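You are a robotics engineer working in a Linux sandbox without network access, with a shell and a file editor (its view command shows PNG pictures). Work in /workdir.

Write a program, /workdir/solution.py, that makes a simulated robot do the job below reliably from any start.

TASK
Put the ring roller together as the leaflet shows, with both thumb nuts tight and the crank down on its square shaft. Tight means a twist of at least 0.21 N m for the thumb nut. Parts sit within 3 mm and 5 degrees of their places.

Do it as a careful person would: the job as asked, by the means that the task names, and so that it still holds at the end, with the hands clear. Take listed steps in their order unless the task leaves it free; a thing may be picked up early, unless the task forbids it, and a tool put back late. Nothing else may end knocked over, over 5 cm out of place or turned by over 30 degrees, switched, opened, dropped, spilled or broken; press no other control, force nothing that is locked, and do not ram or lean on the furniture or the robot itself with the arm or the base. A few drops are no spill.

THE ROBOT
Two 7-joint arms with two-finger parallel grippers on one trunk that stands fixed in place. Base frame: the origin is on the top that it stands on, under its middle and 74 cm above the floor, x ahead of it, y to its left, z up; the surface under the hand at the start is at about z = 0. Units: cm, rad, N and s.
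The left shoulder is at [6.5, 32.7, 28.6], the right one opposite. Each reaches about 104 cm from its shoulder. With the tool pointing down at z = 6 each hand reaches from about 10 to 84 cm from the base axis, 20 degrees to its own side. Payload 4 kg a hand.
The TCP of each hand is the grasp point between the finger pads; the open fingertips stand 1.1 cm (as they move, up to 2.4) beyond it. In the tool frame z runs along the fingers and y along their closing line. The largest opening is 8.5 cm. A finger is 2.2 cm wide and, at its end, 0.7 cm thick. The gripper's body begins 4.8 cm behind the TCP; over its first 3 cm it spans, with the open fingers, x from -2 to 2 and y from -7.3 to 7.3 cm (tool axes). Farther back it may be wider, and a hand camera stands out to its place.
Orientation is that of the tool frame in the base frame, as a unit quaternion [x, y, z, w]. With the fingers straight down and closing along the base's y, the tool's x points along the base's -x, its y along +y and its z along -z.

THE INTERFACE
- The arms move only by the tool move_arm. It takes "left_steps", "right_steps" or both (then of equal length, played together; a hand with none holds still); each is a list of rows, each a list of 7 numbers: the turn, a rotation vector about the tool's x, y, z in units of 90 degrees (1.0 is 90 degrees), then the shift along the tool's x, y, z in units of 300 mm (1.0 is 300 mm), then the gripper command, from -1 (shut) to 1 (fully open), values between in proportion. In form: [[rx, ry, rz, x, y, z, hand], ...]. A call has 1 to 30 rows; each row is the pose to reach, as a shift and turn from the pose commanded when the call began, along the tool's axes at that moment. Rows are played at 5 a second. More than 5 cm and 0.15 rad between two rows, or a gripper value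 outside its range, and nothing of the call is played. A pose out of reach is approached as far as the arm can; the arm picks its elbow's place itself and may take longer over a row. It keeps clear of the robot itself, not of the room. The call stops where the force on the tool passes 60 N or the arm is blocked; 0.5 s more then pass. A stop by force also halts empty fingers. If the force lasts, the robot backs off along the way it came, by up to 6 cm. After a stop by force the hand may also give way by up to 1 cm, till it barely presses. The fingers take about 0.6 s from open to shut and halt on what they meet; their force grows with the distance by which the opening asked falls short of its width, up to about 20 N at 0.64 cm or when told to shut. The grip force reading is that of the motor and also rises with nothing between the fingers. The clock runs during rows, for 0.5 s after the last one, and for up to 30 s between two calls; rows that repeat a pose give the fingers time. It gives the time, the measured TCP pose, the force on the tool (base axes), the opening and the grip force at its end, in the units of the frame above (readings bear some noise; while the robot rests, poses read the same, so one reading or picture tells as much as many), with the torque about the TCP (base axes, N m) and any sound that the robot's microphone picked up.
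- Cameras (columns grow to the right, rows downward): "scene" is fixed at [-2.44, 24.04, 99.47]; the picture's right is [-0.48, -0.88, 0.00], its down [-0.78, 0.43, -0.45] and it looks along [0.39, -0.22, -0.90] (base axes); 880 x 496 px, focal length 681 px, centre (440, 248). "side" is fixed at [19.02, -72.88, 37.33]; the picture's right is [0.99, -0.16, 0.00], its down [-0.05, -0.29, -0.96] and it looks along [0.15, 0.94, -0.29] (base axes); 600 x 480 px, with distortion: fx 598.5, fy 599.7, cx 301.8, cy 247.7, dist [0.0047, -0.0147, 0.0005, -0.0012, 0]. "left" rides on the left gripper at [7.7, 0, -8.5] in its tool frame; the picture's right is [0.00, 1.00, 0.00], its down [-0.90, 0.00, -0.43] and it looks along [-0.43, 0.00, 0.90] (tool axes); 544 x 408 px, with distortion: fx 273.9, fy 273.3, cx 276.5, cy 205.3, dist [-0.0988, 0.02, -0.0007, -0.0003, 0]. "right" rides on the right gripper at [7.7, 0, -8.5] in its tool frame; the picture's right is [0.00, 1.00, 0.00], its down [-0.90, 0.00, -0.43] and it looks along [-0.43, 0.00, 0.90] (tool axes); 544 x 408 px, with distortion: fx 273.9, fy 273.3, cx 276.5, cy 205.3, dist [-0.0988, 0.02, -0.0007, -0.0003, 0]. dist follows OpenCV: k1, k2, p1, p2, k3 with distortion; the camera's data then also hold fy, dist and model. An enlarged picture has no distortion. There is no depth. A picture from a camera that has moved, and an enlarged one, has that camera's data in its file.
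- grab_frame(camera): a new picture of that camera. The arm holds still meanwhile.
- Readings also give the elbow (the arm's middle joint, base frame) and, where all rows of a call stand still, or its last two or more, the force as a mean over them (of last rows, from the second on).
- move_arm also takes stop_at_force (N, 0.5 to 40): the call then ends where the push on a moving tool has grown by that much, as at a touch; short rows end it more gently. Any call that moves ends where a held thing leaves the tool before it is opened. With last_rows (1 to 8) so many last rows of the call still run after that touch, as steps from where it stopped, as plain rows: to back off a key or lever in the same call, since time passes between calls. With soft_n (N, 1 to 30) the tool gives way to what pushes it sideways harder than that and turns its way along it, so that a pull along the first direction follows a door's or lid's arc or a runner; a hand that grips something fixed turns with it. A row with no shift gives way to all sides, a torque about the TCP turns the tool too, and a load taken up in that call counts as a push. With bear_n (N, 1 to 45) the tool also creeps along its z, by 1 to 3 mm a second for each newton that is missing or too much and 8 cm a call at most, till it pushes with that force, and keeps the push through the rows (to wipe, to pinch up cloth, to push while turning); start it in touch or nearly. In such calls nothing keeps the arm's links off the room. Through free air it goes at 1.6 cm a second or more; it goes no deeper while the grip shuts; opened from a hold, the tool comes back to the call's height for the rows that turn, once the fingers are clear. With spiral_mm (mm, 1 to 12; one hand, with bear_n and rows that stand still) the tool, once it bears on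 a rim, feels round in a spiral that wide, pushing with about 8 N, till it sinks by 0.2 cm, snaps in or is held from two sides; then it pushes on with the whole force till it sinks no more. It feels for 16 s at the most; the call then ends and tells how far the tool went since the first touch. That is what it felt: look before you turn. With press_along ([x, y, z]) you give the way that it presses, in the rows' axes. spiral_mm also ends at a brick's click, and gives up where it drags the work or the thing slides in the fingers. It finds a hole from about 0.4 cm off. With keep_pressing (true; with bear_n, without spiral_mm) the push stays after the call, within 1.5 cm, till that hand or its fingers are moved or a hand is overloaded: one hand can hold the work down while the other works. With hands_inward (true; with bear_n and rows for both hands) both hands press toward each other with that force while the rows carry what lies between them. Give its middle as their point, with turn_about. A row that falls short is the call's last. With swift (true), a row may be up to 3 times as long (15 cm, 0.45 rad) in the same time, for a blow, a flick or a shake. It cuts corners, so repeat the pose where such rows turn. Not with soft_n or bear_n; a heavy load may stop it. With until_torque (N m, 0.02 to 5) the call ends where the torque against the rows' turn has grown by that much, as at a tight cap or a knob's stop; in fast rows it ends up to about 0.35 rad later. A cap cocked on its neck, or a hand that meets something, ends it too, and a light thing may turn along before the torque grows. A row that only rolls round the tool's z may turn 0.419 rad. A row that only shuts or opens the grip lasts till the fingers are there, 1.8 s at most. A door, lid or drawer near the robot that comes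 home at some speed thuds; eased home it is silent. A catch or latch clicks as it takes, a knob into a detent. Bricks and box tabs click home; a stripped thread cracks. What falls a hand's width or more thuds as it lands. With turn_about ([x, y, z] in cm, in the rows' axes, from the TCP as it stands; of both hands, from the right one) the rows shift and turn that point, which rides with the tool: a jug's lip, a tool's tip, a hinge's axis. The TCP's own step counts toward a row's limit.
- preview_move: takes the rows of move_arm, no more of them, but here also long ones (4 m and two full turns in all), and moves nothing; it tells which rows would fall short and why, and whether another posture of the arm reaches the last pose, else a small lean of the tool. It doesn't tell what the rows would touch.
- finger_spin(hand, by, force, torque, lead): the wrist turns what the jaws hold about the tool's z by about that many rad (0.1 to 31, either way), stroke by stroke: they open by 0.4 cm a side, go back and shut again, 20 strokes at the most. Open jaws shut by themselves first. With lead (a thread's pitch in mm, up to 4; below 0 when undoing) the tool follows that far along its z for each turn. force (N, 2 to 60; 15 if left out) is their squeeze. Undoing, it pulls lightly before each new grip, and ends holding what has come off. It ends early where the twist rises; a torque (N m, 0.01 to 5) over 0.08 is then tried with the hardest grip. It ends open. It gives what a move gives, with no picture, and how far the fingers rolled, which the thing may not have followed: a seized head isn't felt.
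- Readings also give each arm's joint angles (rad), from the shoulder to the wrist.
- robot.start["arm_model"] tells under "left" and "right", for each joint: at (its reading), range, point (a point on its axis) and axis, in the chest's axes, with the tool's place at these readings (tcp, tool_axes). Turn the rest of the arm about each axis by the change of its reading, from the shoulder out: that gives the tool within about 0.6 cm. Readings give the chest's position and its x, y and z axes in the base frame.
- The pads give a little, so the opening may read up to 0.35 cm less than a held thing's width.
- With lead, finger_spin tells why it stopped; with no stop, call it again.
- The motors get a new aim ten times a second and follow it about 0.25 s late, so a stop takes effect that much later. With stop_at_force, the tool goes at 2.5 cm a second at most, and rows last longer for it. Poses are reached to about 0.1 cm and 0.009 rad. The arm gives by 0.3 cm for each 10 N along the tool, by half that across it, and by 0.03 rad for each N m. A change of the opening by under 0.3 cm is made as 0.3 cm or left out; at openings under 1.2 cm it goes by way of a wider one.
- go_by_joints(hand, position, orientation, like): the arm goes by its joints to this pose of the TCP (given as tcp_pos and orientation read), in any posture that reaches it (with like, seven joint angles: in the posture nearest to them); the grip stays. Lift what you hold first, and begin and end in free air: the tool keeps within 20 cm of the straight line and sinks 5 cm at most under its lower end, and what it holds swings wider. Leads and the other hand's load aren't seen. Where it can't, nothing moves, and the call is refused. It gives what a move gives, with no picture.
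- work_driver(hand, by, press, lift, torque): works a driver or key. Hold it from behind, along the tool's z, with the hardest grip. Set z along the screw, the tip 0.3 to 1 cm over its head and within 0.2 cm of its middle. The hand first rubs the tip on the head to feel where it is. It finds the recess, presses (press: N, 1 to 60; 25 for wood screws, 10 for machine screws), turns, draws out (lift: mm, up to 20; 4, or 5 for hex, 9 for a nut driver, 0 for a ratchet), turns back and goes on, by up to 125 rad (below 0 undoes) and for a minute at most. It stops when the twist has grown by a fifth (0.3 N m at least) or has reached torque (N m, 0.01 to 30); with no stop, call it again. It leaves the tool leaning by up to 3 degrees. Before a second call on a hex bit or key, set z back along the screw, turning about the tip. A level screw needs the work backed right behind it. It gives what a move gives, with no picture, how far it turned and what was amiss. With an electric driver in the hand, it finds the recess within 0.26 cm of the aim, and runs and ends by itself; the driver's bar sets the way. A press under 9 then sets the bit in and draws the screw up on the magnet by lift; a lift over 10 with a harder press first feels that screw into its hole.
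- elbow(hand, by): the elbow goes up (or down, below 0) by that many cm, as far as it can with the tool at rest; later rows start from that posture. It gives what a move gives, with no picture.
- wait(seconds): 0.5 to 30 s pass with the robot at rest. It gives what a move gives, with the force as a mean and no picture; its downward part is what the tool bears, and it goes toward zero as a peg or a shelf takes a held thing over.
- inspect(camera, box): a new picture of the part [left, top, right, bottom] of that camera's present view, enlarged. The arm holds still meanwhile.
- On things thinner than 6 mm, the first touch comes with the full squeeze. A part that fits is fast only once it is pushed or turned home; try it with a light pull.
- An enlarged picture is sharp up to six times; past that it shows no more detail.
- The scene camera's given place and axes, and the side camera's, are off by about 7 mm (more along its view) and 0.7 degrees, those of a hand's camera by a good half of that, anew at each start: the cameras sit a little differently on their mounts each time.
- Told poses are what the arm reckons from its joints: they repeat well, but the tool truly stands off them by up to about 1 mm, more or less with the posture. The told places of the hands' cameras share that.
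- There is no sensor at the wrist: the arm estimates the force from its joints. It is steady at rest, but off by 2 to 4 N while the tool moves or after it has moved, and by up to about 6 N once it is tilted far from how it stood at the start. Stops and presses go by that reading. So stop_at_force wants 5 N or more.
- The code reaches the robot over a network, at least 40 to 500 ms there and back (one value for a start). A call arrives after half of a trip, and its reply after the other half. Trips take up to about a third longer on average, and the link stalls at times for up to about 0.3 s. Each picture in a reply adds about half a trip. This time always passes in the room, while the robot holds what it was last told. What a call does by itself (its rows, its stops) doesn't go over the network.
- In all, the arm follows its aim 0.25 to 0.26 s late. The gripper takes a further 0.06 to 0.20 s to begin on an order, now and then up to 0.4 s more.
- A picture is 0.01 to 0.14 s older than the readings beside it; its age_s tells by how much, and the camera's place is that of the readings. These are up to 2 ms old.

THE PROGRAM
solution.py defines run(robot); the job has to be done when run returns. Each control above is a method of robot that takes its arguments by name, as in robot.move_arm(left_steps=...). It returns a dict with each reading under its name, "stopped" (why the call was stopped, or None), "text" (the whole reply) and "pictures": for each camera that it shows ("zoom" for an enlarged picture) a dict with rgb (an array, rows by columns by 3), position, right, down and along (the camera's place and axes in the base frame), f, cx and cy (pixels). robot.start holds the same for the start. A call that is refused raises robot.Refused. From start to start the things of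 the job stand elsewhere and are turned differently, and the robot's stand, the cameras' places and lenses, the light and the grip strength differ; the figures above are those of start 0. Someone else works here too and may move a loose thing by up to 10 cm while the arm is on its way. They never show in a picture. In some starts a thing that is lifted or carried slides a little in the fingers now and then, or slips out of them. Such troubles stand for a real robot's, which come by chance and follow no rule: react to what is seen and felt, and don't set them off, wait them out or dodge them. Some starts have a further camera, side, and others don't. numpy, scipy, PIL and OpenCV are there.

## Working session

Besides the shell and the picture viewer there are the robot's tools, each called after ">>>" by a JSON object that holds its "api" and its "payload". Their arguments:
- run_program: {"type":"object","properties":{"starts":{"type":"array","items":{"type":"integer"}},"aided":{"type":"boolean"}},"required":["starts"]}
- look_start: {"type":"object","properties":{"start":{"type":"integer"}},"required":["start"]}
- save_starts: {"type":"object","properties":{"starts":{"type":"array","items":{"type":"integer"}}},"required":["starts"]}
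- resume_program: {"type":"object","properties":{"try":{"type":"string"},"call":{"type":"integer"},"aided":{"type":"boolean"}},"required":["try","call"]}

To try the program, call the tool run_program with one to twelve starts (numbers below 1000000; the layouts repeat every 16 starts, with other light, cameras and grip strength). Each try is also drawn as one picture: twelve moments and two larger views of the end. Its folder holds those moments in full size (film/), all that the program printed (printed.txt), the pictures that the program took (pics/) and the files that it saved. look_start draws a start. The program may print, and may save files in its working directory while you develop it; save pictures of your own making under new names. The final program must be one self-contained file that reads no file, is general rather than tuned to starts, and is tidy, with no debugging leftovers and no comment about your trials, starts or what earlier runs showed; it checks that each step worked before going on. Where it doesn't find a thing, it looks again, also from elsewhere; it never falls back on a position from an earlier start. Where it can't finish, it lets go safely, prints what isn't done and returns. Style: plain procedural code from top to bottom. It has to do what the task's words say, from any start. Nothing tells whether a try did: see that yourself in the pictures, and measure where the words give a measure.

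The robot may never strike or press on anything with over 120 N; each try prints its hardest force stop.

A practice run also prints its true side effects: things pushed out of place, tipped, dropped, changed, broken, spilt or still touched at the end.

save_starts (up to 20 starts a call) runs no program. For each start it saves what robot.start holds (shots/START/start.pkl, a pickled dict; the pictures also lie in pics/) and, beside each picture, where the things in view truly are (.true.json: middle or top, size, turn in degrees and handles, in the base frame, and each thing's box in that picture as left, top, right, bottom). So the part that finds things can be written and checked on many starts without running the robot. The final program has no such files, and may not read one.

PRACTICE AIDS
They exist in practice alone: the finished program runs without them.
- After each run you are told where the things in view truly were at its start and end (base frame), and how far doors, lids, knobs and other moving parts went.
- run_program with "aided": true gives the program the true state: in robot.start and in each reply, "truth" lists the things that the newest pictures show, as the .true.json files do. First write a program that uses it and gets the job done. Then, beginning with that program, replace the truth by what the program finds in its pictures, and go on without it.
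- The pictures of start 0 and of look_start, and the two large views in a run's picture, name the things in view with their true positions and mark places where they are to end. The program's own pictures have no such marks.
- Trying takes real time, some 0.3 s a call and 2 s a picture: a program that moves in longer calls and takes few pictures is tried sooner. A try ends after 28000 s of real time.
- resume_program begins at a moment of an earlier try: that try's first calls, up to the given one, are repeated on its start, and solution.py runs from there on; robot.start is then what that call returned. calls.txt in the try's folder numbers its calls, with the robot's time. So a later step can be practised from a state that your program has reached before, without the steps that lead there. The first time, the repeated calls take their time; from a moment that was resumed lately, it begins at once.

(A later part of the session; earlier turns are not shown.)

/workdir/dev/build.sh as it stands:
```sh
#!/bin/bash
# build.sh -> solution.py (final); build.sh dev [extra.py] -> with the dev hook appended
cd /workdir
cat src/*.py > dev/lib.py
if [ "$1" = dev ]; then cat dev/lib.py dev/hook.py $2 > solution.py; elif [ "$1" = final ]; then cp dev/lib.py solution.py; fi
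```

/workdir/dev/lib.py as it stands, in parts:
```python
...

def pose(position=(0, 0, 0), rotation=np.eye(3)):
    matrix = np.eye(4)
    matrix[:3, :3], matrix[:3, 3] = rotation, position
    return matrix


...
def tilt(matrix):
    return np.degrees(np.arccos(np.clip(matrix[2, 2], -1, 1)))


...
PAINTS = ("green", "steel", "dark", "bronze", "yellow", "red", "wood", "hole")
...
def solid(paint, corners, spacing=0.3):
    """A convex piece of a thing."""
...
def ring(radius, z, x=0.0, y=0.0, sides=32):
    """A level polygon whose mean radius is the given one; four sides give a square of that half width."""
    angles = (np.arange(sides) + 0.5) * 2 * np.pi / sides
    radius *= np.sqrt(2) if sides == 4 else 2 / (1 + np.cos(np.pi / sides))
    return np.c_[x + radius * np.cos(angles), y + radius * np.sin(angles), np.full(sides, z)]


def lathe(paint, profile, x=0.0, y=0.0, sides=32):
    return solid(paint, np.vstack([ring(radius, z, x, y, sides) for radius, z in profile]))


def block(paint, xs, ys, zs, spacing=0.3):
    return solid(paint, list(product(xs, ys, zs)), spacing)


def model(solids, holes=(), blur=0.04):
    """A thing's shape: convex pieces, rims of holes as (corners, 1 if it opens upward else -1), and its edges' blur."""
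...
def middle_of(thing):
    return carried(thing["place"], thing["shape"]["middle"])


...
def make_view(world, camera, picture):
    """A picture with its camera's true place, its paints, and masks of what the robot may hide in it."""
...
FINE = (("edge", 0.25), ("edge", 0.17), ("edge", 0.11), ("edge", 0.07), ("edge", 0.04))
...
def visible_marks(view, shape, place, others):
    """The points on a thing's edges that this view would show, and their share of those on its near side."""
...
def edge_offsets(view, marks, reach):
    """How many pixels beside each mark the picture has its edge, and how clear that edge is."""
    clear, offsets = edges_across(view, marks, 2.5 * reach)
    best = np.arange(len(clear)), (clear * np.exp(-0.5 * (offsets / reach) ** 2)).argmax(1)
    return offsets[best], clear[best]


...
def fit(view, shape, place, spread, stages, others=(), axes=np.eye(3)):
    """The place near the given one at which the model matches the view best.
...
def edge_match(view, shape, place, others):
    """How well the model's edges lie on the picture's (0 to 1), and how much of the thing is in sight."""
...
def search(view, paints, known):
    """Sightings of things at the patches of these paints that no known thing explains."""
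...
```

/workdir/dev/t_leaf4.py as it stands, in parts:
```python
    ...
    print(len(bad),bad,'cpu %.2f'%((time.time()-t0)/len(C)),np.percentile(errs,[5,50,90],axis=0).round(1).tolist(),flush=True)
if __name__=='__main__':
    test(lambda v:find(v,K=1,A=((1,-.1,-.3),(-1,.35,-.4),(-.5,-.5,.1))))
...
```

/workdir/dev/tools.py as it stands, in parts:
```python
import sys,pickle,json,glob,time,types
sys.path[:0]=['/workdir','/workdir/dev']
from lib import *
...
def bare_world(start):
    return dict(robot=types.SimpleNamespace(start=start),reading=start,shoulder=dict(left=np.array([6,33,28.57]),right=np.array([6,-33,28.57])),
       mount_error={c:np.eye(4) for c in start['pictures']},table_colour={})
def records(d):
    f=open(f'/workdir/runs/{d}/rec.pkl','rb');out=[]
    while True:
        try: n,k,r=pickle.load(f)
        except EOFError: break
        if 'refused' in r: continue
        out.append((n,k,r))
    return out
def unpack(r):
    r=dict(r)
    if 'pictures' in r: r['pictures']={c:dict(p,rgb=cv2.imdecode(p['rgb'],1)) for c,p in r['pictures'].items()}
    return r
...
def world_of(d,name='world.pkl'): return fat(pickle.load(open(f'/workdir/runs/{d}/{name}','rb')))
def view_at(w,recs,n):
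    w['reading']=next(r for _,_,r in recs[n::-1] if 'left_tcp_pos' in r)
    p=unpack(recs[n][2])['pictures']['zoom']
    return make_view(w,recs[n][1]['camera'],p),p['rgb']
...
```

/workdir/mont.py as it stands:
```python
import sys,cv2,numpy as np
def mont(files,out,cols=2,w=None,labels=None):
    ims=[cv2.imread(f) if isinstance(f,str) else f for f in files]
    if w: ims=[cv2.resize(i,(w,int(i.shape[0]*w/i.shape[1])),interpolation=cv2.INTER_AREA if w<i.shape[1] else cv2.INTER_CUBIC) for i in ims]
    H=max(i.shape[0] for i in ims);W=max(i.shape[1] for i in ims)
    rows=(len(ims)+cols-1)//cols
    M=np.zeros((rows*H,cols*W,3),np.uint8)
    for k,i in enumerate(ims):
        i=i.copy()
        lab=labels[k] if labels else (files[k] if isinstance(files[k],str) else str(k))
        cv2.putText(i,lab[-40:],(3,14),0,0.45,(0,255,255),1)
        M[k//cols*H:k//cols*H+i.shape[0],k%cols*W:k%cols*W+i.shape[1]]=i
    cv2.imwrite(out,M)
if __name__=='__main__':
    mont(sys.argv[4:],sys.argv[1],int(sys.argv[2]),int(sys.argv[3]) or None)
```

View /workdir/v/o.png

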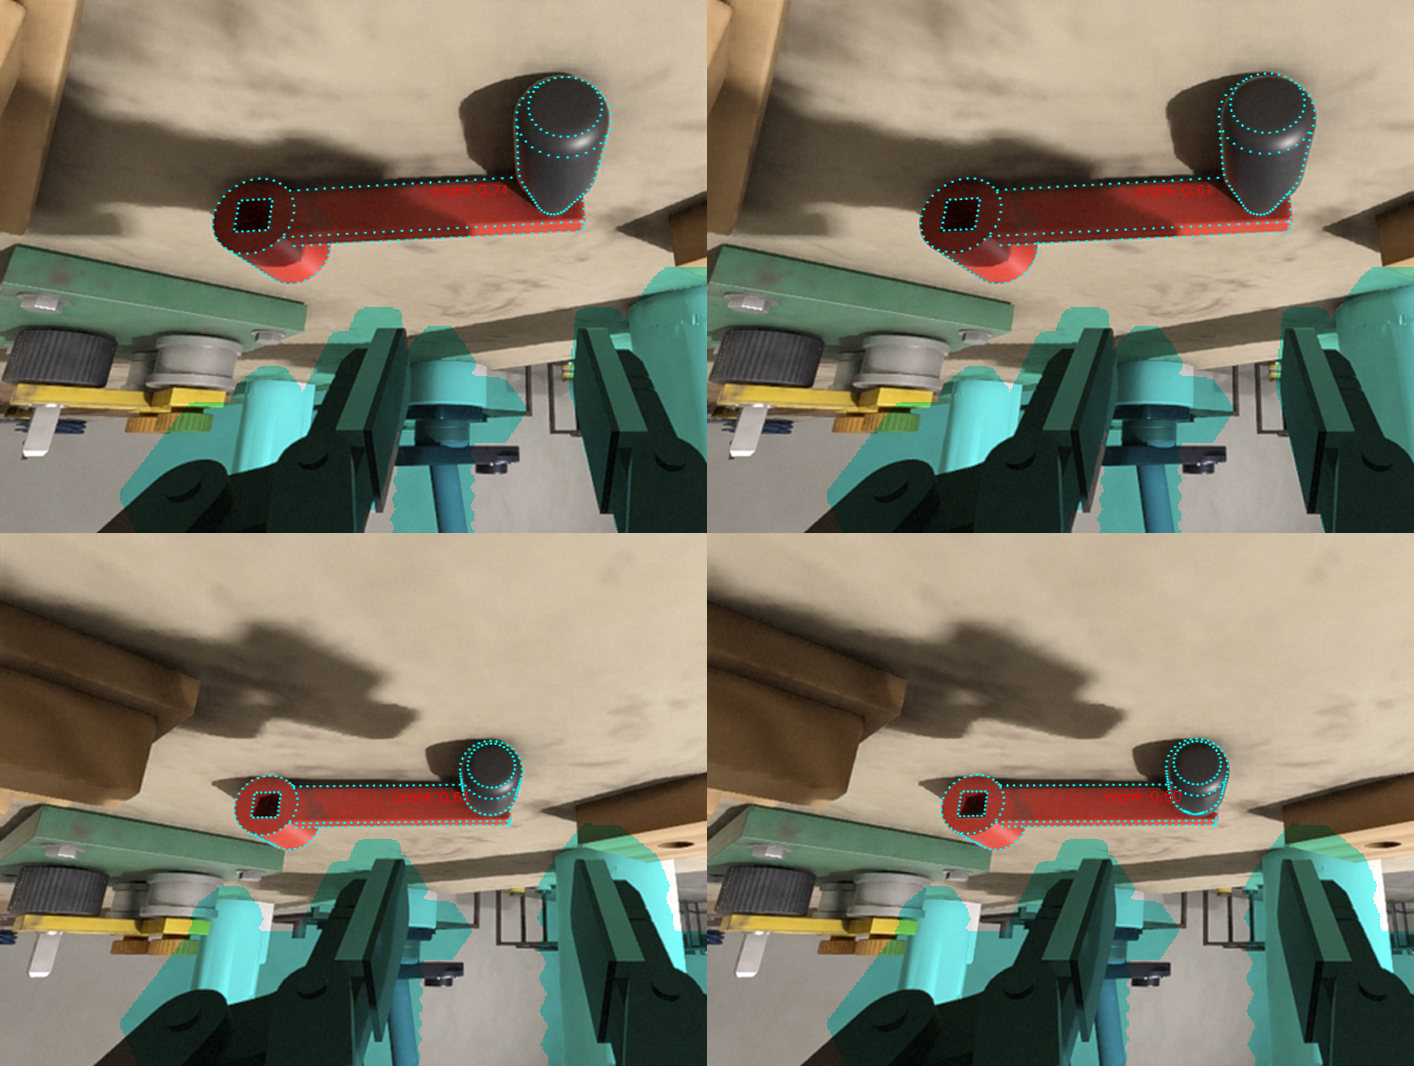

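```bash
cd /workdir && cat dev/cfg.json && dev/build.sh dev && cat src/20_shapes.py
```

```text
{}
# ---------------------------------------------------------------- shapes

PAINTS = ("green", "steel", "dark", "bronze", "yellow", "red", "wood", "hole")


def edge_marks(start, end, first_normal, second_normal, spacing):
    """Points along an edge: place, direction, the normals of both faces, and the length each stands for."""
    length = norm(end - start)
    count = max(1, round(length / spacing))
    return [np.r_[start + (end - start) * (k + 0.5) / count, (end - start) / length, first_normal, second_normal,
                  length / count] for k in range(count)]


def solid(paint, corners, spacing=0.3):
    """A convex piece of a thing."""
    hull = ConvexHull(corners)
    normals = hull.equations[:, :3]
    marks = []
    for face, neighbours in enumerate(hull.neighbors):
        for corner, other in enumerate(neighbours):
            if other > face and normals[face] @ normals[other] < 0.9999:
                ends = hull.points[np.delete(hull.simplices[face], corner)]
                marks += edge_marks(*ends, normals[face], normals[other], spacing)
    middle = hull.points.mean(0)
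    return dict(paint=paint, corners=hull.points[hull.vertices], marks=np.array(marks), middle=middle,
                radius=norm(hull.points - middle, axis=1).max(), planes=np.unique(hull.equations.round(5), axis=0))


def ring(radius, z, x=0.0, y=0.0, sides=32):
    """A level polygon whose mean radius is the given one; four sides give a square of that half width."""
    angles = (np.arange(sides) + 0.5) * 2 * np.pi / sides
    radius *= np.sqrt(2) if sides == 4 else 2 / (1 + np.cos(np.pi / sides))
    return np.c_[x + radius * np.cos(angles), y + radius * np.sin(angles), np.full(sides, z)]


def lathe(paint, profile, x=0.0, y=0.0, sides=32):
    return solid(paint, np.vstack([ring(radius, z, x, y, sides) for radius, z in profile]))


def block(paint, xs, ys, zs, spacing=0.3):
    return solid(paint, list(product(xs, ys, zs)), spacing)


def model(solids, holes=(), blur=0.04):
    """A thing's shape: convex pieces, rims of holes as (corners, 1 if it opens upward else -1), and its edges' blur."""
    marks = [piece["marks"] for piece in solids]
    for corners, side in holes:
        facing = np.array([0.0, 0.0, side])
        marks.append(np.vstack([edge_marks(a, b, facing, facing, 0.2)
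                                for a, b in zip(corners, np.roll(corners, 1, axis=0))]))
    paints = [PAINTS.index(piece["paint"]) for piece in solids] + [PAINTS.index("hole")] * len(holes)
    corners = np.vstack([piece["corners"] for piece in solids])
    middle = (corners.min(0) + corners.max(0)) / 2
    return dict(solids=solids, holes=holes, marks=np.vstack(marks), corners=corners, middle=middle, blur=blur,
                paints=np.repeat(paints, [len(m) for m in marks]), radius=norm(corners - middle, axis=1).max())


def touches(shape, points, margin):
    """Whether any of these points, given in the shape's frame, lies in it or within the margin of it."""
    return any(((points @ piece["planes"][:, :3].T + piece["planes"][:, 3]).max(1) < margin).any()
               for piece in shape["solids"])


def middle_of(thing):
    return carried(thing["place"], thing["shape"]["middle"])
```

>>> {"api": "run_program", "payload": {"starts": [503]}}

```text
start 503: the program ran to its end; ended at 666 s after 340 calls; force stops 0; side effects: none; picture: runs/035_start503/film.png
truly, at the start (base frame, cm): bronze bush middle [14.3, -19.3, 1.8], turned 149.0 degrees; grooved roller middle [18.9, -0.5, 1.5], turned -84.0 degrees; bronze bush middle [29.9, 36.0, 1.8], turned -167.0 degrees; grooved roller middle [40.6, 28.7, 1.5], turned 138.0 degrees; knurled drive roller middle [27.5, -41.7, 2.5], turned -82.0 degrees; bridge plate middle [27.6, -23.0, 0.5], turned 137.0 degrees; crank middle [25.9, -30.6, 2.9], turned -165.0 degrees; thumb nut middle [17.1, 8.4, 0.8], turned 20.0 degrees; thumb nut middle [23.2, 11.1, 0.8], turned -58.0 degrees; leaflet middle [58.5, -1.7, 13.3], turned -78.0 degrees; crank rest middle [40.5, -27.5, 1.8], turned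 -90.0 degrees; grease tin middle [67.0, -46.0, 4.3], turned -102.0 degrees; roller rest middle [17.0, -41.5, 1.1], turned -82.0 degrees
truly, at the end (base frame, cm): bronze bush middle [28.2, -8.5, 3.8], turned 174.0 degrees; grooved roller middle [28.1, 0.5, 3.8], turned -83.0 degrees; bronze bush middle [28.2, 0.5, 3.8], turned 150.0 degrees; grooved roller middle [28.2, -8.5, 3.8], turned 124.0 degrees; knurled drive roller middle [34.6, -4.0, 5.0], turned 180.0 degrees; bridge plate middle [31.6, -4.0, 6.0], turned -90.0 degrees; crank middle [34.6, -9.1, 10.3], turned -90.0 degrees; thumb nut middle [28.2, -8.5, 7.2], turned 98.0 degrees; thumb nut middle [28.2, 0.5, 7.2], turned 8.0 degrees; roller rest middle [17.0, -41.5, 1.1], turned -82.0 degrees
step 0 bush call 31 clock 70.7
step 1 bush call 47 clock 94.7
step 2 roller call 62 clock 112.9
step 3 roller call 77 clock 130.3
step 4 drive call 92 clock 150.0
step 5 bridge call 152 clock 269.2
step 6 nut call 169 clock 302.0
step 7 nut call 226 clock 428.4
step 8 crank call 319 clock 619.2
The ring roller is put together.
clock 665.5 real 1880
```

```bash
cd /workdir && python - <<'E'
import pickle
k,w=pickle.load(open('runs/035_start503/w_319.pkl','rb'))
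print(k,[t['kind'] for t in w['things']],w['parked'],w['grip'],len(w['balked']))
w['things']=[t for t in w['things'] if t['kind']!='crank']; w['parked']=dict(left=True,right=False); w['grip']=dict(left=1.,right=1.); w['balked']=[]
pickle.dump((k,w),open('runs/035_start503/x_253.pkl','wb'))
E
echo '{"resume":"035_start503/x_253.pkl"}' > dev/cfg.json; W=170 dev/odd 035_start503 | head -40
```

```text
8 ['leaflet', 'plate', 'crank_rest', 'bush', 'bush', 'roller', 'roller', 'roller_rest', 'crank', 'drive', 'bridge', 'nut', 'nut'] {'left': np.True_, 'right': False} {'left': -0.014117647058823679, 'right': 0.3176470588235294} 0
=========== 035_start503
[  22.2] #6 go_by_joints right 0 {'hand': 'right', 'like': [-1.14660191889113, 0.08043020523495303, 0.0, 1.7173080224286834, -5.544642377032145e-17, 1.343854425926157, 0.
[  65.5] #22 go_by_joints right 0 {'hand': 'right', 'like': [-1.14660191889113, 0.08043020523495303, 0.0, 1.7173080224286834, -5.544642377032145e-17, 1.343854425926157, 0
[  70.7] S0 bush
[  94.7] S1 bush
[ 112.9] S2 roller
[ 130.3] S3 roller
[ 150.0] S4 drive
[ 167.0] #98 mv right 21  p [28.62, -33.44, 9.57] F [-1.5, -1.9, -0.7] Mz -0.26 q [-0.5  0.9 -0.7  1.9  0.3  1.3  0.2] STOP6 the held thing left the tool; the commanded p
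[ 170.1]   <lower_onto_seat> False
[ 173.6]   <confirm> (False, 'drive[34.67 -4.04  4.95] t0 h-180 q0.73 s1.00')
[ 215.2]   <set_aside> True
[ 215.2]   <best_plan> None
[ 248.3]   <set_aside> True
[ 269.2] S5 bridge
[ 302.0] S6 nut
[ 426.1] #222 finger_spin right 0 {'hand': 'right', 'by': 13, 'lead': 1.5, 'torque': 0.42} p [28.18, 0.58, 9.06] F [-1.1, 0.8, 0.0] Mz -0.04 q [ 0.9  0.5 -0.1  2.   0.1  
[ 428.4] S7 nut
[ 438.1] #231 mv right 8  p [26.28, -5.45, 13.58] F [-2.5, 1.6, 0.1] Mz -0.07 q [ 1.   0.3  0.   2.1 -0.   0.7 -1.5] STOP7 the held thing left the tool; the commanded pos
[ 442.1]   <lower_onto_seat> False
[ 444.1]   <confirm> (False, 'nut[28.3  -8.57  7.25] t0 h-45 q0.88 s1.00')
[ 448.2]   <best_plan> None
[ 476.3]   <set_aside> True
[ 476.3]   <best_plan> None
[ 497.4]   <set_aside> True
[ 616.2] #315 finger_spin right 0 {'hand': 'right', 'by': 13, 'lead': 1.5, 'torque': 0.42} p [28.22, -8.4, 9.07] F [-1.7, 0.0, -0.1] Mz -0.2 q [ 0.7  0.4 -0.2  2.2  0.1  
[ 619.2] S8 crank
```

>>> {"api": "resume_program", "payload": {"try": "034_start503", "call": 253}}

```text
start 503: the program ran to its end; ended at 942 s after 106 calls; force stops 0; side effects: none; picture: runs/036_start503/film.png
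truly, at the start (base frame, cm): bronze bush middle [14.3, -19.3, 1.8], turned 149.0 degrees; grooved roller middle [18.9, -0.5, 1.5], turned -84.0 degrees; bronze bush middle [29.9, 36.0, 1.8], turned -167.0 degrees; grooved roller middle [40.6, 28.7, 1.5], turned 138.0 degrees; knurled drive roller middle [27.5, -41.7, 2.5], turned -82.0 degrees; bridge plate middle [27.6, -23.0, 0.5], turned 137.0 degrees; crank middle [25.9, -30.6, 2.9], turned -165.0 degrees; thumb nut middle [17.1, 8.4, 0.8], turned 20.0 degrees; thumb nut middle [23.2, 11.1, 0.8], turned -58.0 degrees; leaflet middle [58.5, -1.7, 13.3], turned -78.0 degrees; crank rest middle [40.5, -27.5, 1.8], turned -90.0 degrees; grease tin middle [67.0, -46.0, 4.3], turned -102.0 degrees; roller rest middle [17.0, -41.5, 1.1], turned -82.0 degrees
truly, at the end (base frame, cm): bronze bush middle [28.2, -8.4, 3.8], turned 174.0 degrees; grooved roller middle [28.2, 0.5, 3.8], turned -71.0 degrees; bronze bush middle [28.2, 0.5, 3.8], turned 139.0 degrees; grooved roller middle [28.2, -8.4, 3.8], turned 46.0 degrees; knurled drive roller middle [34.6, -4.0, 5.0], turned 90.0 degrees; bridge plate middle [31.5, -4.0, 6.0], turned -90.0 degrees; crank middle [29.9, -32.9, 1.3], turned -130.0 degrees; thumb nut middle [28.2, -8.5, 7.2], turned 98.0 degrees; thumb nut middle [28.2, 0.5, 7.2], turned 23.0 degrees; roller rest middle [17.0, -41.5, 1.1], turned -82.0 degrees
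step 8 crank call 256 clock 497.6
Not done: fit a crank, turn the crank as shown
clock 942.1 real 1021
```

```bash
cd /workdir && grep -v -e 'inspect {' -e ' mv ' -e 'move_arm' -e '\[\]$' runs/036_start503/log.txt | sed 's/cpu [0-9.]* //' | cut -c1-170 | grep -v '<survey>' | head -44
```

```text
[ 497.6]   <settle> explain crank[ 27.05 -27.14   1.36] t89 h-134 q0.82 s1.00
[ 497.6]   <search> ['crank[ 27.05 -27.14   1.36] t89 h-134 q0.82 s1.00']
[ 497.6] === STEP 8 crank after call 256
[ 497.6]   <offset> (array([18.29,  1.05, 89.32]), array([-16.87,   7.07]), 'h 136.2')
[ 499.5]   <read_square> 90.37272097972567
[ 499.5]   <best_plan> crank right c18.4 open4.3 w2.3 g[10.05 -1.77  7.02] tilt 29/61 goal[ 23.15 -30.93   0.34] t14 h60
[ 499.5]   <best_plan> crank right c18.4 open4.3 w2.3 g[10.05 -1.77  7.02] tilt 29/61 goal[ 23.15 -30.93   0.34] t14 h60
[ 508.8]   <settle> notice crank[ 27.72 -28.45   1.35] t91 h-130 q0.54 s1.00
[ 508.8]   <settle> explain crank[ 27.72 -28.46   1.35] t91 h-130 q0.54 s1.00
[ 508.8]   <search> ['crank[ 27.72 -28.46   1.35] t91 h-130 q0.54 s1.00']
[ 508.8]   <settle> notice crank[ 30.1  -33.54   1.66] t91 h-134 q0.27 s1.00
[ 508.8]   <settle> explain crank[ 30.12 -33.1    1.33] t91 h-129 q0.58 s1.00
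[ 508.8]   <settle> explain roller_rest[35.91 68.42  1.1 ] t0 h42 q0.47 s0.45
[ 508.8]   <search> ['crank[ 30.12 -33.1    1.33] t91 h-129 q0.58 s1.00']
[ 508.8]   <pick> False
[ 508.8]   <set_aside> True
[ 508.8]   <offset> (array([23.24,  0.89, 90.76]), array([-22.74,   4.8 ]), 'h 140.4')
[ 521.1]   <read_square> 90.31817942318143
[ 521.1]   <best_plan> crank right c16.0 open4.3 w2.3 g[10.05 -1.45  7.45] tilt 46/47 goal[25.07 15.15  0.34] t14 h30
[ 521.1]   <best_plan> crank right c16.0 open4.3 w2.3 g[10.05 -1.45  7.45] tilt 46/47 goal[25.07 15.15  0.34] t14 h30
[ 527.7]   <settle> notice crank[ 30.09 -33.18   1.36] t91 h-128 q0.52 s1.00
[ 527.7]   <settle> explain crank[ 30.09 -33.18   1.36] t91 h-128 q0.52 s1.00
[ 527.7]   <settle> explain roller[-4.79 -8.5   2.5 ] t90 h56 q0.51 s0.76
[ 527.7]   <settle> explain roller[-4.71 -7.99  2.5 ] t90 h50 q0.41 s0.63
[ 527.7]   <search> ['crank[ 30.09 -33.18   1.36] t91 h-128 q0.52 s1.00']
[ 527.7]   <settle> explain crank[ 30.1  -33.19   1.36] t91 h-128 q0.60 s1.00
[ 527.7]   <settle> explain roller_rest[34.79 71.28  1.08] t0 h-6 q0.56 s0.59
[ 527.7]   <settle> explain roller_rest[33.24 70.89  1.08] t0 h70 q0.62 s0.77
[ 527.7]   <settle> explain drive[ 6.43 13.68  5.82] t6 h43 q0.44 s0.77
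[ 527.7]   <settle> explain drive[-5.71 30.64  2.5 ] t90 h-154 q0.42 s1.00
[ 527.7]   <settle> explain drive[-5.04 30.98  2.5 ] t90 h71 q0.42 s1.00
[ 527.7]   <settle> explain drive[  3.67 -15.84   2.49] t90 h2 q0.40 s0.79
[ 527.7]   <settle> explain roller[-4.78 -8.31  2.5 ] t90 h60 q0.51 s0.71
[ 527.7]   <search> ['crank[ 30.1  -33.19   1.36] t91 h-128 q0.60 s1.00', 'roller_rest[33.24 70.89  1.08] t0 h70 q0.62 s0.77']
[ 527.7]   <pick> False
[ 527.7]   <set_aside> True
[ 527.7]   <offset> (array([23.36,  0.94, 91.03]), array([-22.84,   4.89]), 'h 141.3')
[ 540.5]   <read_square> 90.43243154153225
[ 540.5]   <best_plan> crank right c13.7 open4.3 w2.3 g[10.05 -1.45  7.45] tilt 46/47 goal[25.07 21.15  0.34] t14 h30
[ 540.5]   <best_plan> crank right c13.7 open4.3 w2.3 g[10.05 -1.45  7.45] tilt 46/47 goal[25.07 21.15  0.34] t14 h30
[ 546.9]   <settle> notice crank[ 30.08 -33.15   1.36] t91 h-128 q0.53 s1.00
[ 546.9]   <settle> explain crank[ 30.08 -33.15   1.36] t91 h-128 q0.53 s1.00
[ 546.9]   <settle> explain roller[-4.71 -8.06  2.5 ] t90 h54 q0.54 s0.68
[ 546.9]   <search> ['crank[ 30.08 -33.15   1.36] t91 h-128 q0.53 s1.00']
```

```bash
cd /workdir && cat > /tmp/t503b.py <<'E'
import sys; sys.path.insert(0,'/workdir/dev')
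from tools import *
recs=records('036_start503'); w=world_of('036_start503')
others=[t for t in w['things'] if t['seated'] or t['kind'] in('crank_rest',)]
zs=[i for i,(n,k,r) in enumerate(recs) if n=='inspect']
print([(i,np.round(recs[i][2]['pictures']['zoom']['position']).tolist()) for i in zs[:12]])
place=None; ims=[]
for i in zs[1:12]:
    r=unpack(recs[i][2]); w['reading']=next(x for _,_,x in recs[i::-1] if 'left_tcp_pos' in x); w['held']=None
    v=make_view(w,recs[i][1]['camera'],r['pictures']['zoom'])
    f=search(v,['red'],others)
    if not f: continue
    t=f[0]; m=visible_marks(v,t['shape'],t['place'],others); reach=max(.04*m['scale'],.8); o,c=edge_offsets(v,m,reach); s=np.sqrt(c)*np.exp(-.5*(o/reach)**2)
    print(i,middle_of(t),'q %.2f'%t['quality'],'scale %.0f'%m['scale'],{PAINTS[p]+'/'+'co'[k]:'%.2f w%.2f'%(np.average(s[sel],weights=m['weights'][sel]),m['weights'][sel].sum()/m['weights'].sum()) for p in set(m['paints']) for k in (0,1) for sel in [(m['paints']==p)&(m['outline']==k)] if sel.any()})
    if len(ims)<3:
        Z=5; im=cv2.resize(r['pictures']['zoom']['rgb'][:,:,::-1],None,fx=Z,fy=Z,interpolation=cv2.INTER_CUBIC); im=(255*(im/255)**.6).astype(np.uint8)
        for q,e in zip(m['pixels']*Z-.5,s): cv2.circle(im,(int(q[0]),int(q[1])),2,(0,int(255*e),int(255*(1-e))),-1)
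        lo=np.maximum(m['pixels'].min(0)*Z-30,0).astype(int); hi=(m['pixels'].max(0)*Z+30).astype(int); ims.append(im[lo[1]:hi[1],lo[0]:hi[0]])
mont([ims[0],ims[2]],'/workdir/v/o.png',1,1200)
E
python /tmp/t503b.py
```

```text
[(2, [-1.0, -16.0, 110.0]), (3, [-1.0, -16.0, 110.0]), (5, [39.0, 0.0, 30.0]), (8, [36.0, -43.0, 13.0]), (9, [36.0, -43.0, 13.0]), (11, [33.0, 2.0, 30.0]), (13, [42.0, -50.0, 8.0]), (14, [42.0, -50.0, 8.0]), (16, [33.0, 2.0, 30.0]), (18, [43.0, -50.0, 8.0]), (19, [43.0, -50.0, 8.0]), (21, [33.0, 2.0, 30.0])]
3 [ 27.05 -27.14   1.36] q 0.82 scale 22 {'dark/c': '0.41 w0.01', 'dark/o': '0.60 w0.20', 'red/c': '0.79 w0.07', 'red/o': '0.92 w0.60', 'hole/c': '0.83 w0.11'}
8 [ 27.72 -28.46   1.35] q 0.54 scale 19 {'dark/c': '0.41 w0.04', 'dark/o': '0.56 w0.22', 'red/c': '0.16 w0.07', 'red/o': '0.53 w0.52', 'hole/c': '0.81 w0.15'}
9 [ 30.12 -33.1    1.33] q 0.58 scale 16 {'dark/c': '0.27 w0.04', 'dark/o': '0.62 w0.25', 'red/c': '0.41 w0.07', 'red/o': '0.63 w0.51', 'hole/c': '0.57 w0.14'}
13 [ 30.09 -33.18   1.36] q 0.52 scale 18 {'dark/c': '0.40 w0.05', 'dark/o': '0.58 w0.19', 'red/c': '0.44 w0.08', 'red/o': '0.52 w0.51', 'hole/c': '0.61 w0.17'}
14 [ 30.1  -33.19   1.36] q 0.60 scale 12 {'dark/c': '0.40 w0.05', 'dark/o': '0.71 w0.19', 'red/c': '0.50 w0.08', 'red/o': '0.60 w0.51', 'hole/c': '0.71 w0.17'}
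18 [ 30.08 -33.15   1.36] q 0.53 scale 18 {'dark/c': '0.40 w0.05', 'dark/o': '0.65 w0.19', 'red/c': '0.43 w0.08', 'red/o': '0.51 w0.51', 'hole/c': '0.64 w0.17'}
19 [ 30.09 -33.17   1.36] q 0.61 scale 12 {'dark/c': '0.40 w0.05', 'dark/o': '0.72 w0.19', 'red/c': '0.50 w0.08', 'red/o': '0.63 w0.51', 'hole/c': '0.70 w0.17'}
```

View /workdir/v/o.png

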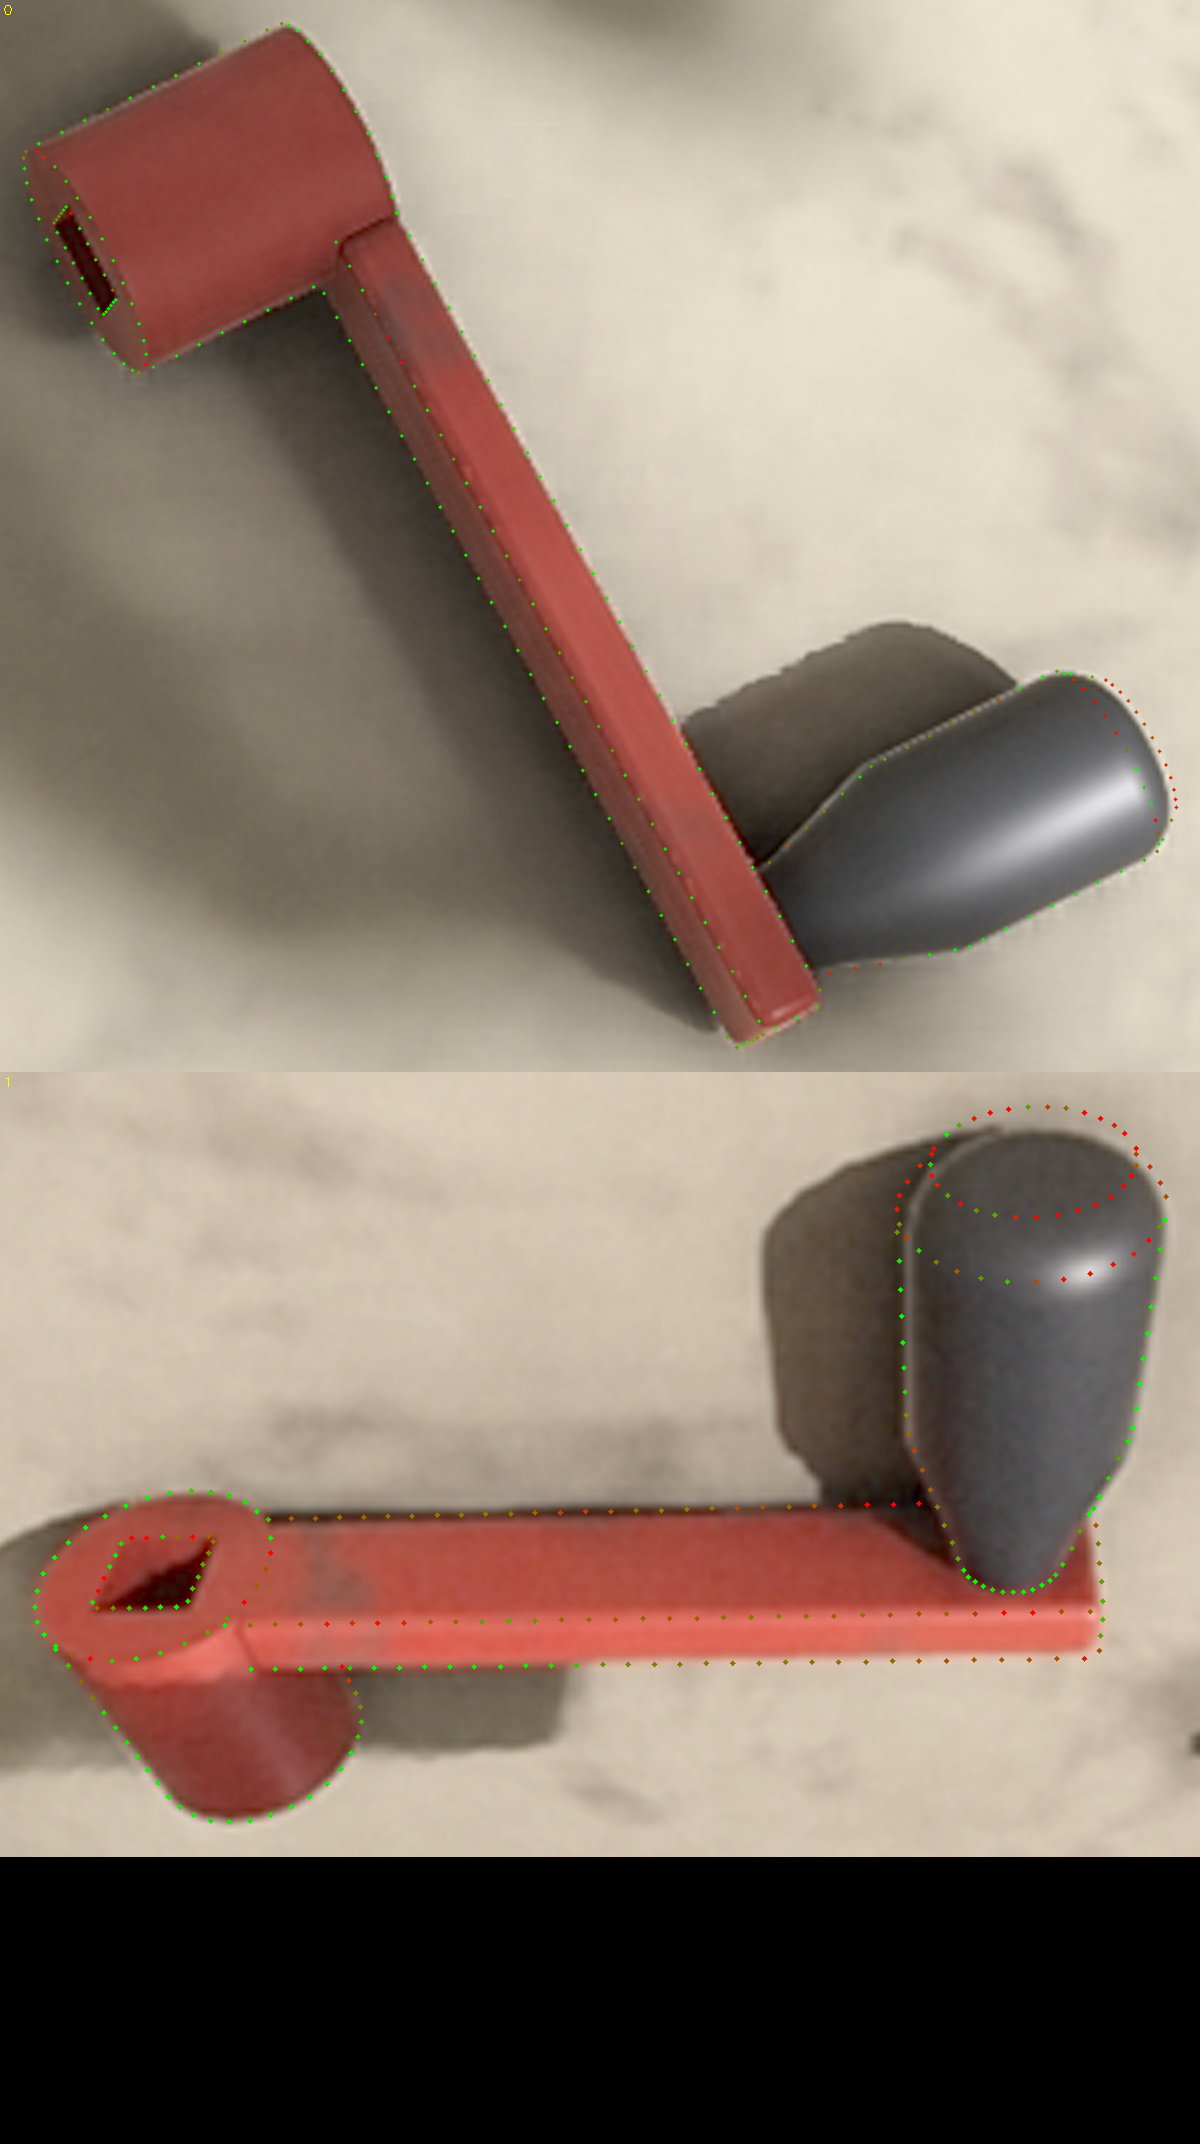

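```bash
cd /workdir && cat > /tmp/cv.py <<'E'
import sys; sys.path.insert(0,'/workdir/dev')
from tools import *
import os,re
out=[]
runs=['036_start503']+sorted(d for d in os.listdir('runs') if re.match('0(31|33)_',d))[::2]+sorted(d for d in os.listdir('runs') if re.match('02[3-9]_',d))
for d in runs:
    try: log=open(f'runs/{d}/log.txt').read().split('\n'); recs=records(d); w=world_of(d)
    except Exception as e: continue
    nums=[int(m[1]) for l in log for m in [re.search(r'#(\d+) ',l)] if m]
    first=nums[0]-1; last=None; picks=[]
    for l in log:
        m=re.search(r'#(\d+) inspect',l)
        if m: last=int(m[1])
        m=re.search(r'<settle> (notice|explain) crank\[(.*?)\] t(\S+) h(\S+) q(\S+) s(\S+)',l)
        if m and last and float(m[5])>.5 and float(m[6])>.8 and last not in picks: picks.append(last)
    got=0
    for n in picks:
        i=n-first
        if i>=len(recs) or recs[i][0]!='inspect' or got>=(6 if d[:3]=='036' else 3): continue
        r=unpack(recs[i][2]); w['reading']=next(x for _,_,x in recs[i::-1] if 'left_tcp_pos' in x); w['held']=None
        v=make_view(w,recs[i][1]['camera'],r['pictures']['zoom'])
        f=search(v,['red'],[t for t in w['things'] if t['kind'] in('plate','leaflet')])
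        if f and f[0]['scale']>13 and f[0]['share']>.8:
            v['paints']={k:v['paints'][k].astype(np.float16) for k in('red','dark')}
            out.append((d,n,v,f[0]['place'],f[0]['quality'])); got+=1
pickle.dump(out,open('/tmp/cv.pkl','wb')); print(len(out),[(round(tilt(o[3])),round(float(o[4]),2)) for o in out])
E
time python /tmp/cv.py
```

```text
36 [(89, 0.82), (91, 0.54), (91, 0.52), (91, 0.53), (91, 0.52), (91, 0.51), (0, 0.79), (1, 0.75), (14, 0.72), (14, 0.78), (93, 0.82), (91, 0.75), (91, 0.76), (14, 0.78), (14, 0.87), (14, 0.84), (14, 0.82), (14, 0.86), (14, 0.82), (14, 0.74), (0, 0.8), (0, 0.74), (14, 0.79), (14, 0.82), (91, 0.76), (91, 0.78), (91, 0.75), (14, 0.7), (14, 0.79), (14, 0.79), (14, 0.82), (14, 0.81), (14, 0.85), (14, 0.7), (14, 0.71), (14, 0.79)]
real	0m54.414s
user	0m53.165s
sys	0m0.805s
```

```bash
cd /workdir && cat > /tmp/opt.py <<'E'
import sys; sys.path.insert(0,'/workdir/dev')
from tools import *
V=pickle.load(open('/tmp/cv.pkl','rb'))
P=dict(hw=.87,z0=2.42,z1=3.18,ch=0.0,xe=11,kx=10.05,r0=.57,r1=1.12,k1=5.1,r2=1.15,k2=7.4,r3=.86,k3=7.8,hr=1.4,sq=.585)
def build(p,blur=.04):
    c=p['ch']
    if c<=0: arm=block("red",(1,p['xe']),(-p['hw'],p['hw']),(p['z0'],p['z1']))
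    else: arm=solid("red",list(product((1,p['xe']),(-p['hw'],p['hw']),(p['z0']+c,p['z1']-c)))+list(product((1,p['xe']),(c-p['hw'],p['hw']-c),(p['z0'],p['z1']))))
    return model([lathe("red",[(p['hr'],0),(p['hr'],3.2)]),arm,lathe("dark",[(p['r0'],p['z1']),(p['r1'],p['k1']),(p['r2'],p['k2']),(p['r3'],p['k3'])],p['kx'])],
      [(ring(p['sq'],3.2,sides=4),1),(ring(p['sq'],0,sides=4),-1)],blur)
places=[o[3] for o in V]
def score(p,keep=False,blur=.04):
    s=build(p,blur); q=[]
    for k,o in enumerate(V):
        pl=fit(o[2],s,places[k],(.1,.1,.1,.5,.5,.5),FINE[2:]); q.append(edge_match(o[2],s,pl,[])[0])
        if keep: places[k]=pl
    return np.array(q)
if __name__=='__main__':
    q=score(P,True); best=score(P).mean(); print('start',q.mean().round(3),q[:6]); t0=time.time()
    for step in (.08,.04,.02):
        for k in P:
            for sg in (-1,1):
                moved=False
                while time.time()-t0<520:
                    p=dict(P,**{k:round(P[k]+sg*step,3)}); s=score(p).mean()
                    if s>best+3e-4: P,best,moved=p,s,True
                    else: break
                if moved: break
        q=score(P,True); best=score(P).mean(); print(step,q.mean().round(3),q[:6],q.min(),P,flush=True)
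E
python /tmp/opt.py
```

```text
start 0.799 [0.85 0.69 0.58 0.59 0.6  0.59]
0.08 0.809 [0.83 0.76 0.62 0.63 0.64 0.64] 0.6197409883385135 {'hw': 0.87, 'z0': 2.5, 'z1': 3.18, 'ch': 0.0, 'xe': 11.08, 'kx': 10.05, 'r0': 0.57, 'r1': 1.12, 'k1': 5.02, 'r2': 1.15, 'k2': 7.4, 'r3': 0.94, 'k3': 7.8, 'hr': 1.4, 'sq': 0.585}
0.04 0.818 [0.88 0.74 0.62 0.63 0.65 0.64] 0.6158918440374864 {'hw': 0.87, 'z0': 2.46, 'z1': 3.18, 'ch': 0.0, 'xe': 11.08, 'kx': 10.09, 'r0': 0.53, 'r1': 1.12, 'k1': 4.98, 'r2': 1.15, 'k2': 7.4, 'r3': 0.94, 'k3': 7.8, 'hr': 1.4, 'sq': 0.585}
0.02 0.825 [0.9  0.73 0.65 0.65 0.65 0.65] 0.6518955631174417 {'hw': 0.87, 'z0': 2.46, 'z1': 3.18, 'ch': 0.0, 'xe': 11.08, 'kx': 10.09, 'r0': 0.53, 'r1': 1.14, 'k1': 5.0, 'r2': 1.13, 'k2': 7.4, 'r3': 0.92, 'k3': 7.78, 'hr': 1.4, 'sq': 0.585}
```

```bash
cd /workdir && cat > /tmp/opt2.py <<'E'
import sys; sys.path.insert(0,'/tmp')
from opt import *
P={'hw': 0.87, 'z0': 2.46, 'z1': 3.18, 'ch': 0.0, 'xe': 11.08, 'kx': 10.09, 'r0': 0.53, 'r1': 1.14, 'k1': 5.0, 'r2': 1.13, 'k2': 7.4, 'r3': 0.92, 'k3': 7.78, 'hr': 1.4, 'sq': 0.585}
score(P,True)
for ch in [{},dict(hw=.9,z0=2.4,z1=3.2,ch=.1),dict(hw=.9,z0=2.4,z1=3.2,ch=.15),dict(hw=.88,z0=2.42,z1=3.2,ch=.08),dict(hw=.85),dict(hw=.83),dict(hw=.85,z1=3.15),dict(kx=10.1,xe=11.1,r1=1.13,r3=.9,k3=7.8),dict(kx=10,xe=11,r1=1.13,r3=.9,k3=7.8),dict(kx=10,xe=11,r1=1.13,r3=.9,k3=7.7,k2=7.3)]:
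    q=score(dict(P,**ch)); print(ch,q.mean().round(3),q[:6],q.min().round(2))
for b in (.05,.06): q=score(P,blur=b); print(b,q.mean().round(3),q[:6])
E
python /tmp/opt2.py; grep -n '10\.05\|2\.28\|0\.76\|1\.75' src/*.py | cut -c1-150
```

```text
{} 0.821 [0.89 0.73 0.64 0.65 0.65 0.66] 0.64
{'hw': 0.9, 'z0': 2.4, 'z1': 3.2, 'ch': 0.1} 0.761 [0.78 0.75 0.62 0.62 0.63 0.62] 0.62
{'hw': 0.9, 'z0': 2.4, 'z1': 3.2, 'ch': 0.15} 0.77 [0.78 0.8  0.67 0.67 0.67 0.67] 0.67
{'hw': 0.88, 'z0': 2.42, 'z1': 3.2, 'ch': 0.08} 0.782 [0.82 0.77 0.65 0.64 0.65 0.65] 0.64
{'hw': 0.85} 0.816 [0.89 0.78 0.69 0.69 0.7  0.7 ] 0.69
{'hw': 0.83} 0.796 [0.89 0.83 0.73 0.73 0.74 0.74] 0.69
{'hw': 0.85, 'z1': 3.15} 0.813 [0.84 0.81 0.71 0.71 0.72 0.72] 0.71
{'kx': 10.1, 'xe': 11.1, 'r1': 1.13, 'r3': 0.9, 'k3': 7.8} 0.811 [0.86 0.71 0.61 0.62 0.64 0.65] 0.61
{'kx': 10, 'xe': 11, 'r1': 1.13, 'r3': 0.9, 'k3': 7.8} 0.811 [0.88 0.7  0.57 0.59 0.63 0.65] 0.57
{'kx': 10, 'xe': 11, 'r1': 1.13, 'r3': 0.9, 'k3': 7.7, 'k2': 7.3} 0.807 [0.89 0.7  0.55 0.56 0.63 0.63] 0.55
0.05 0.842 [0.92 0.77 0.66 0.67 0.67 0.67]
0.06 0.868 [0.93 0.81 0.71 0.71 0.72 0.72]
src/21_things.py:34:                 lathe("dark", [(0.57, 3.18), (1.12, 5.1), (1.15, 7.4), (0.86, 7.8)], 10.05)],
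src/80_plan.py:64:                 for grasp in grips((x, 0, 2.8), 1.75, reach, [yaw], range(-30, 31, 15),
src/80_plan.py:67:                   for grasp in grips((x, 0, 2.8), 0.76, reach, (0, 180), (-20, 0, 20),
src/80_plan.py:70:                   for grasp in grips((10.05, 0, 6), 2.28, reach, (90, 270), (-60, -45, -30, 30, 45, 60), 6.2 - reach)])
```

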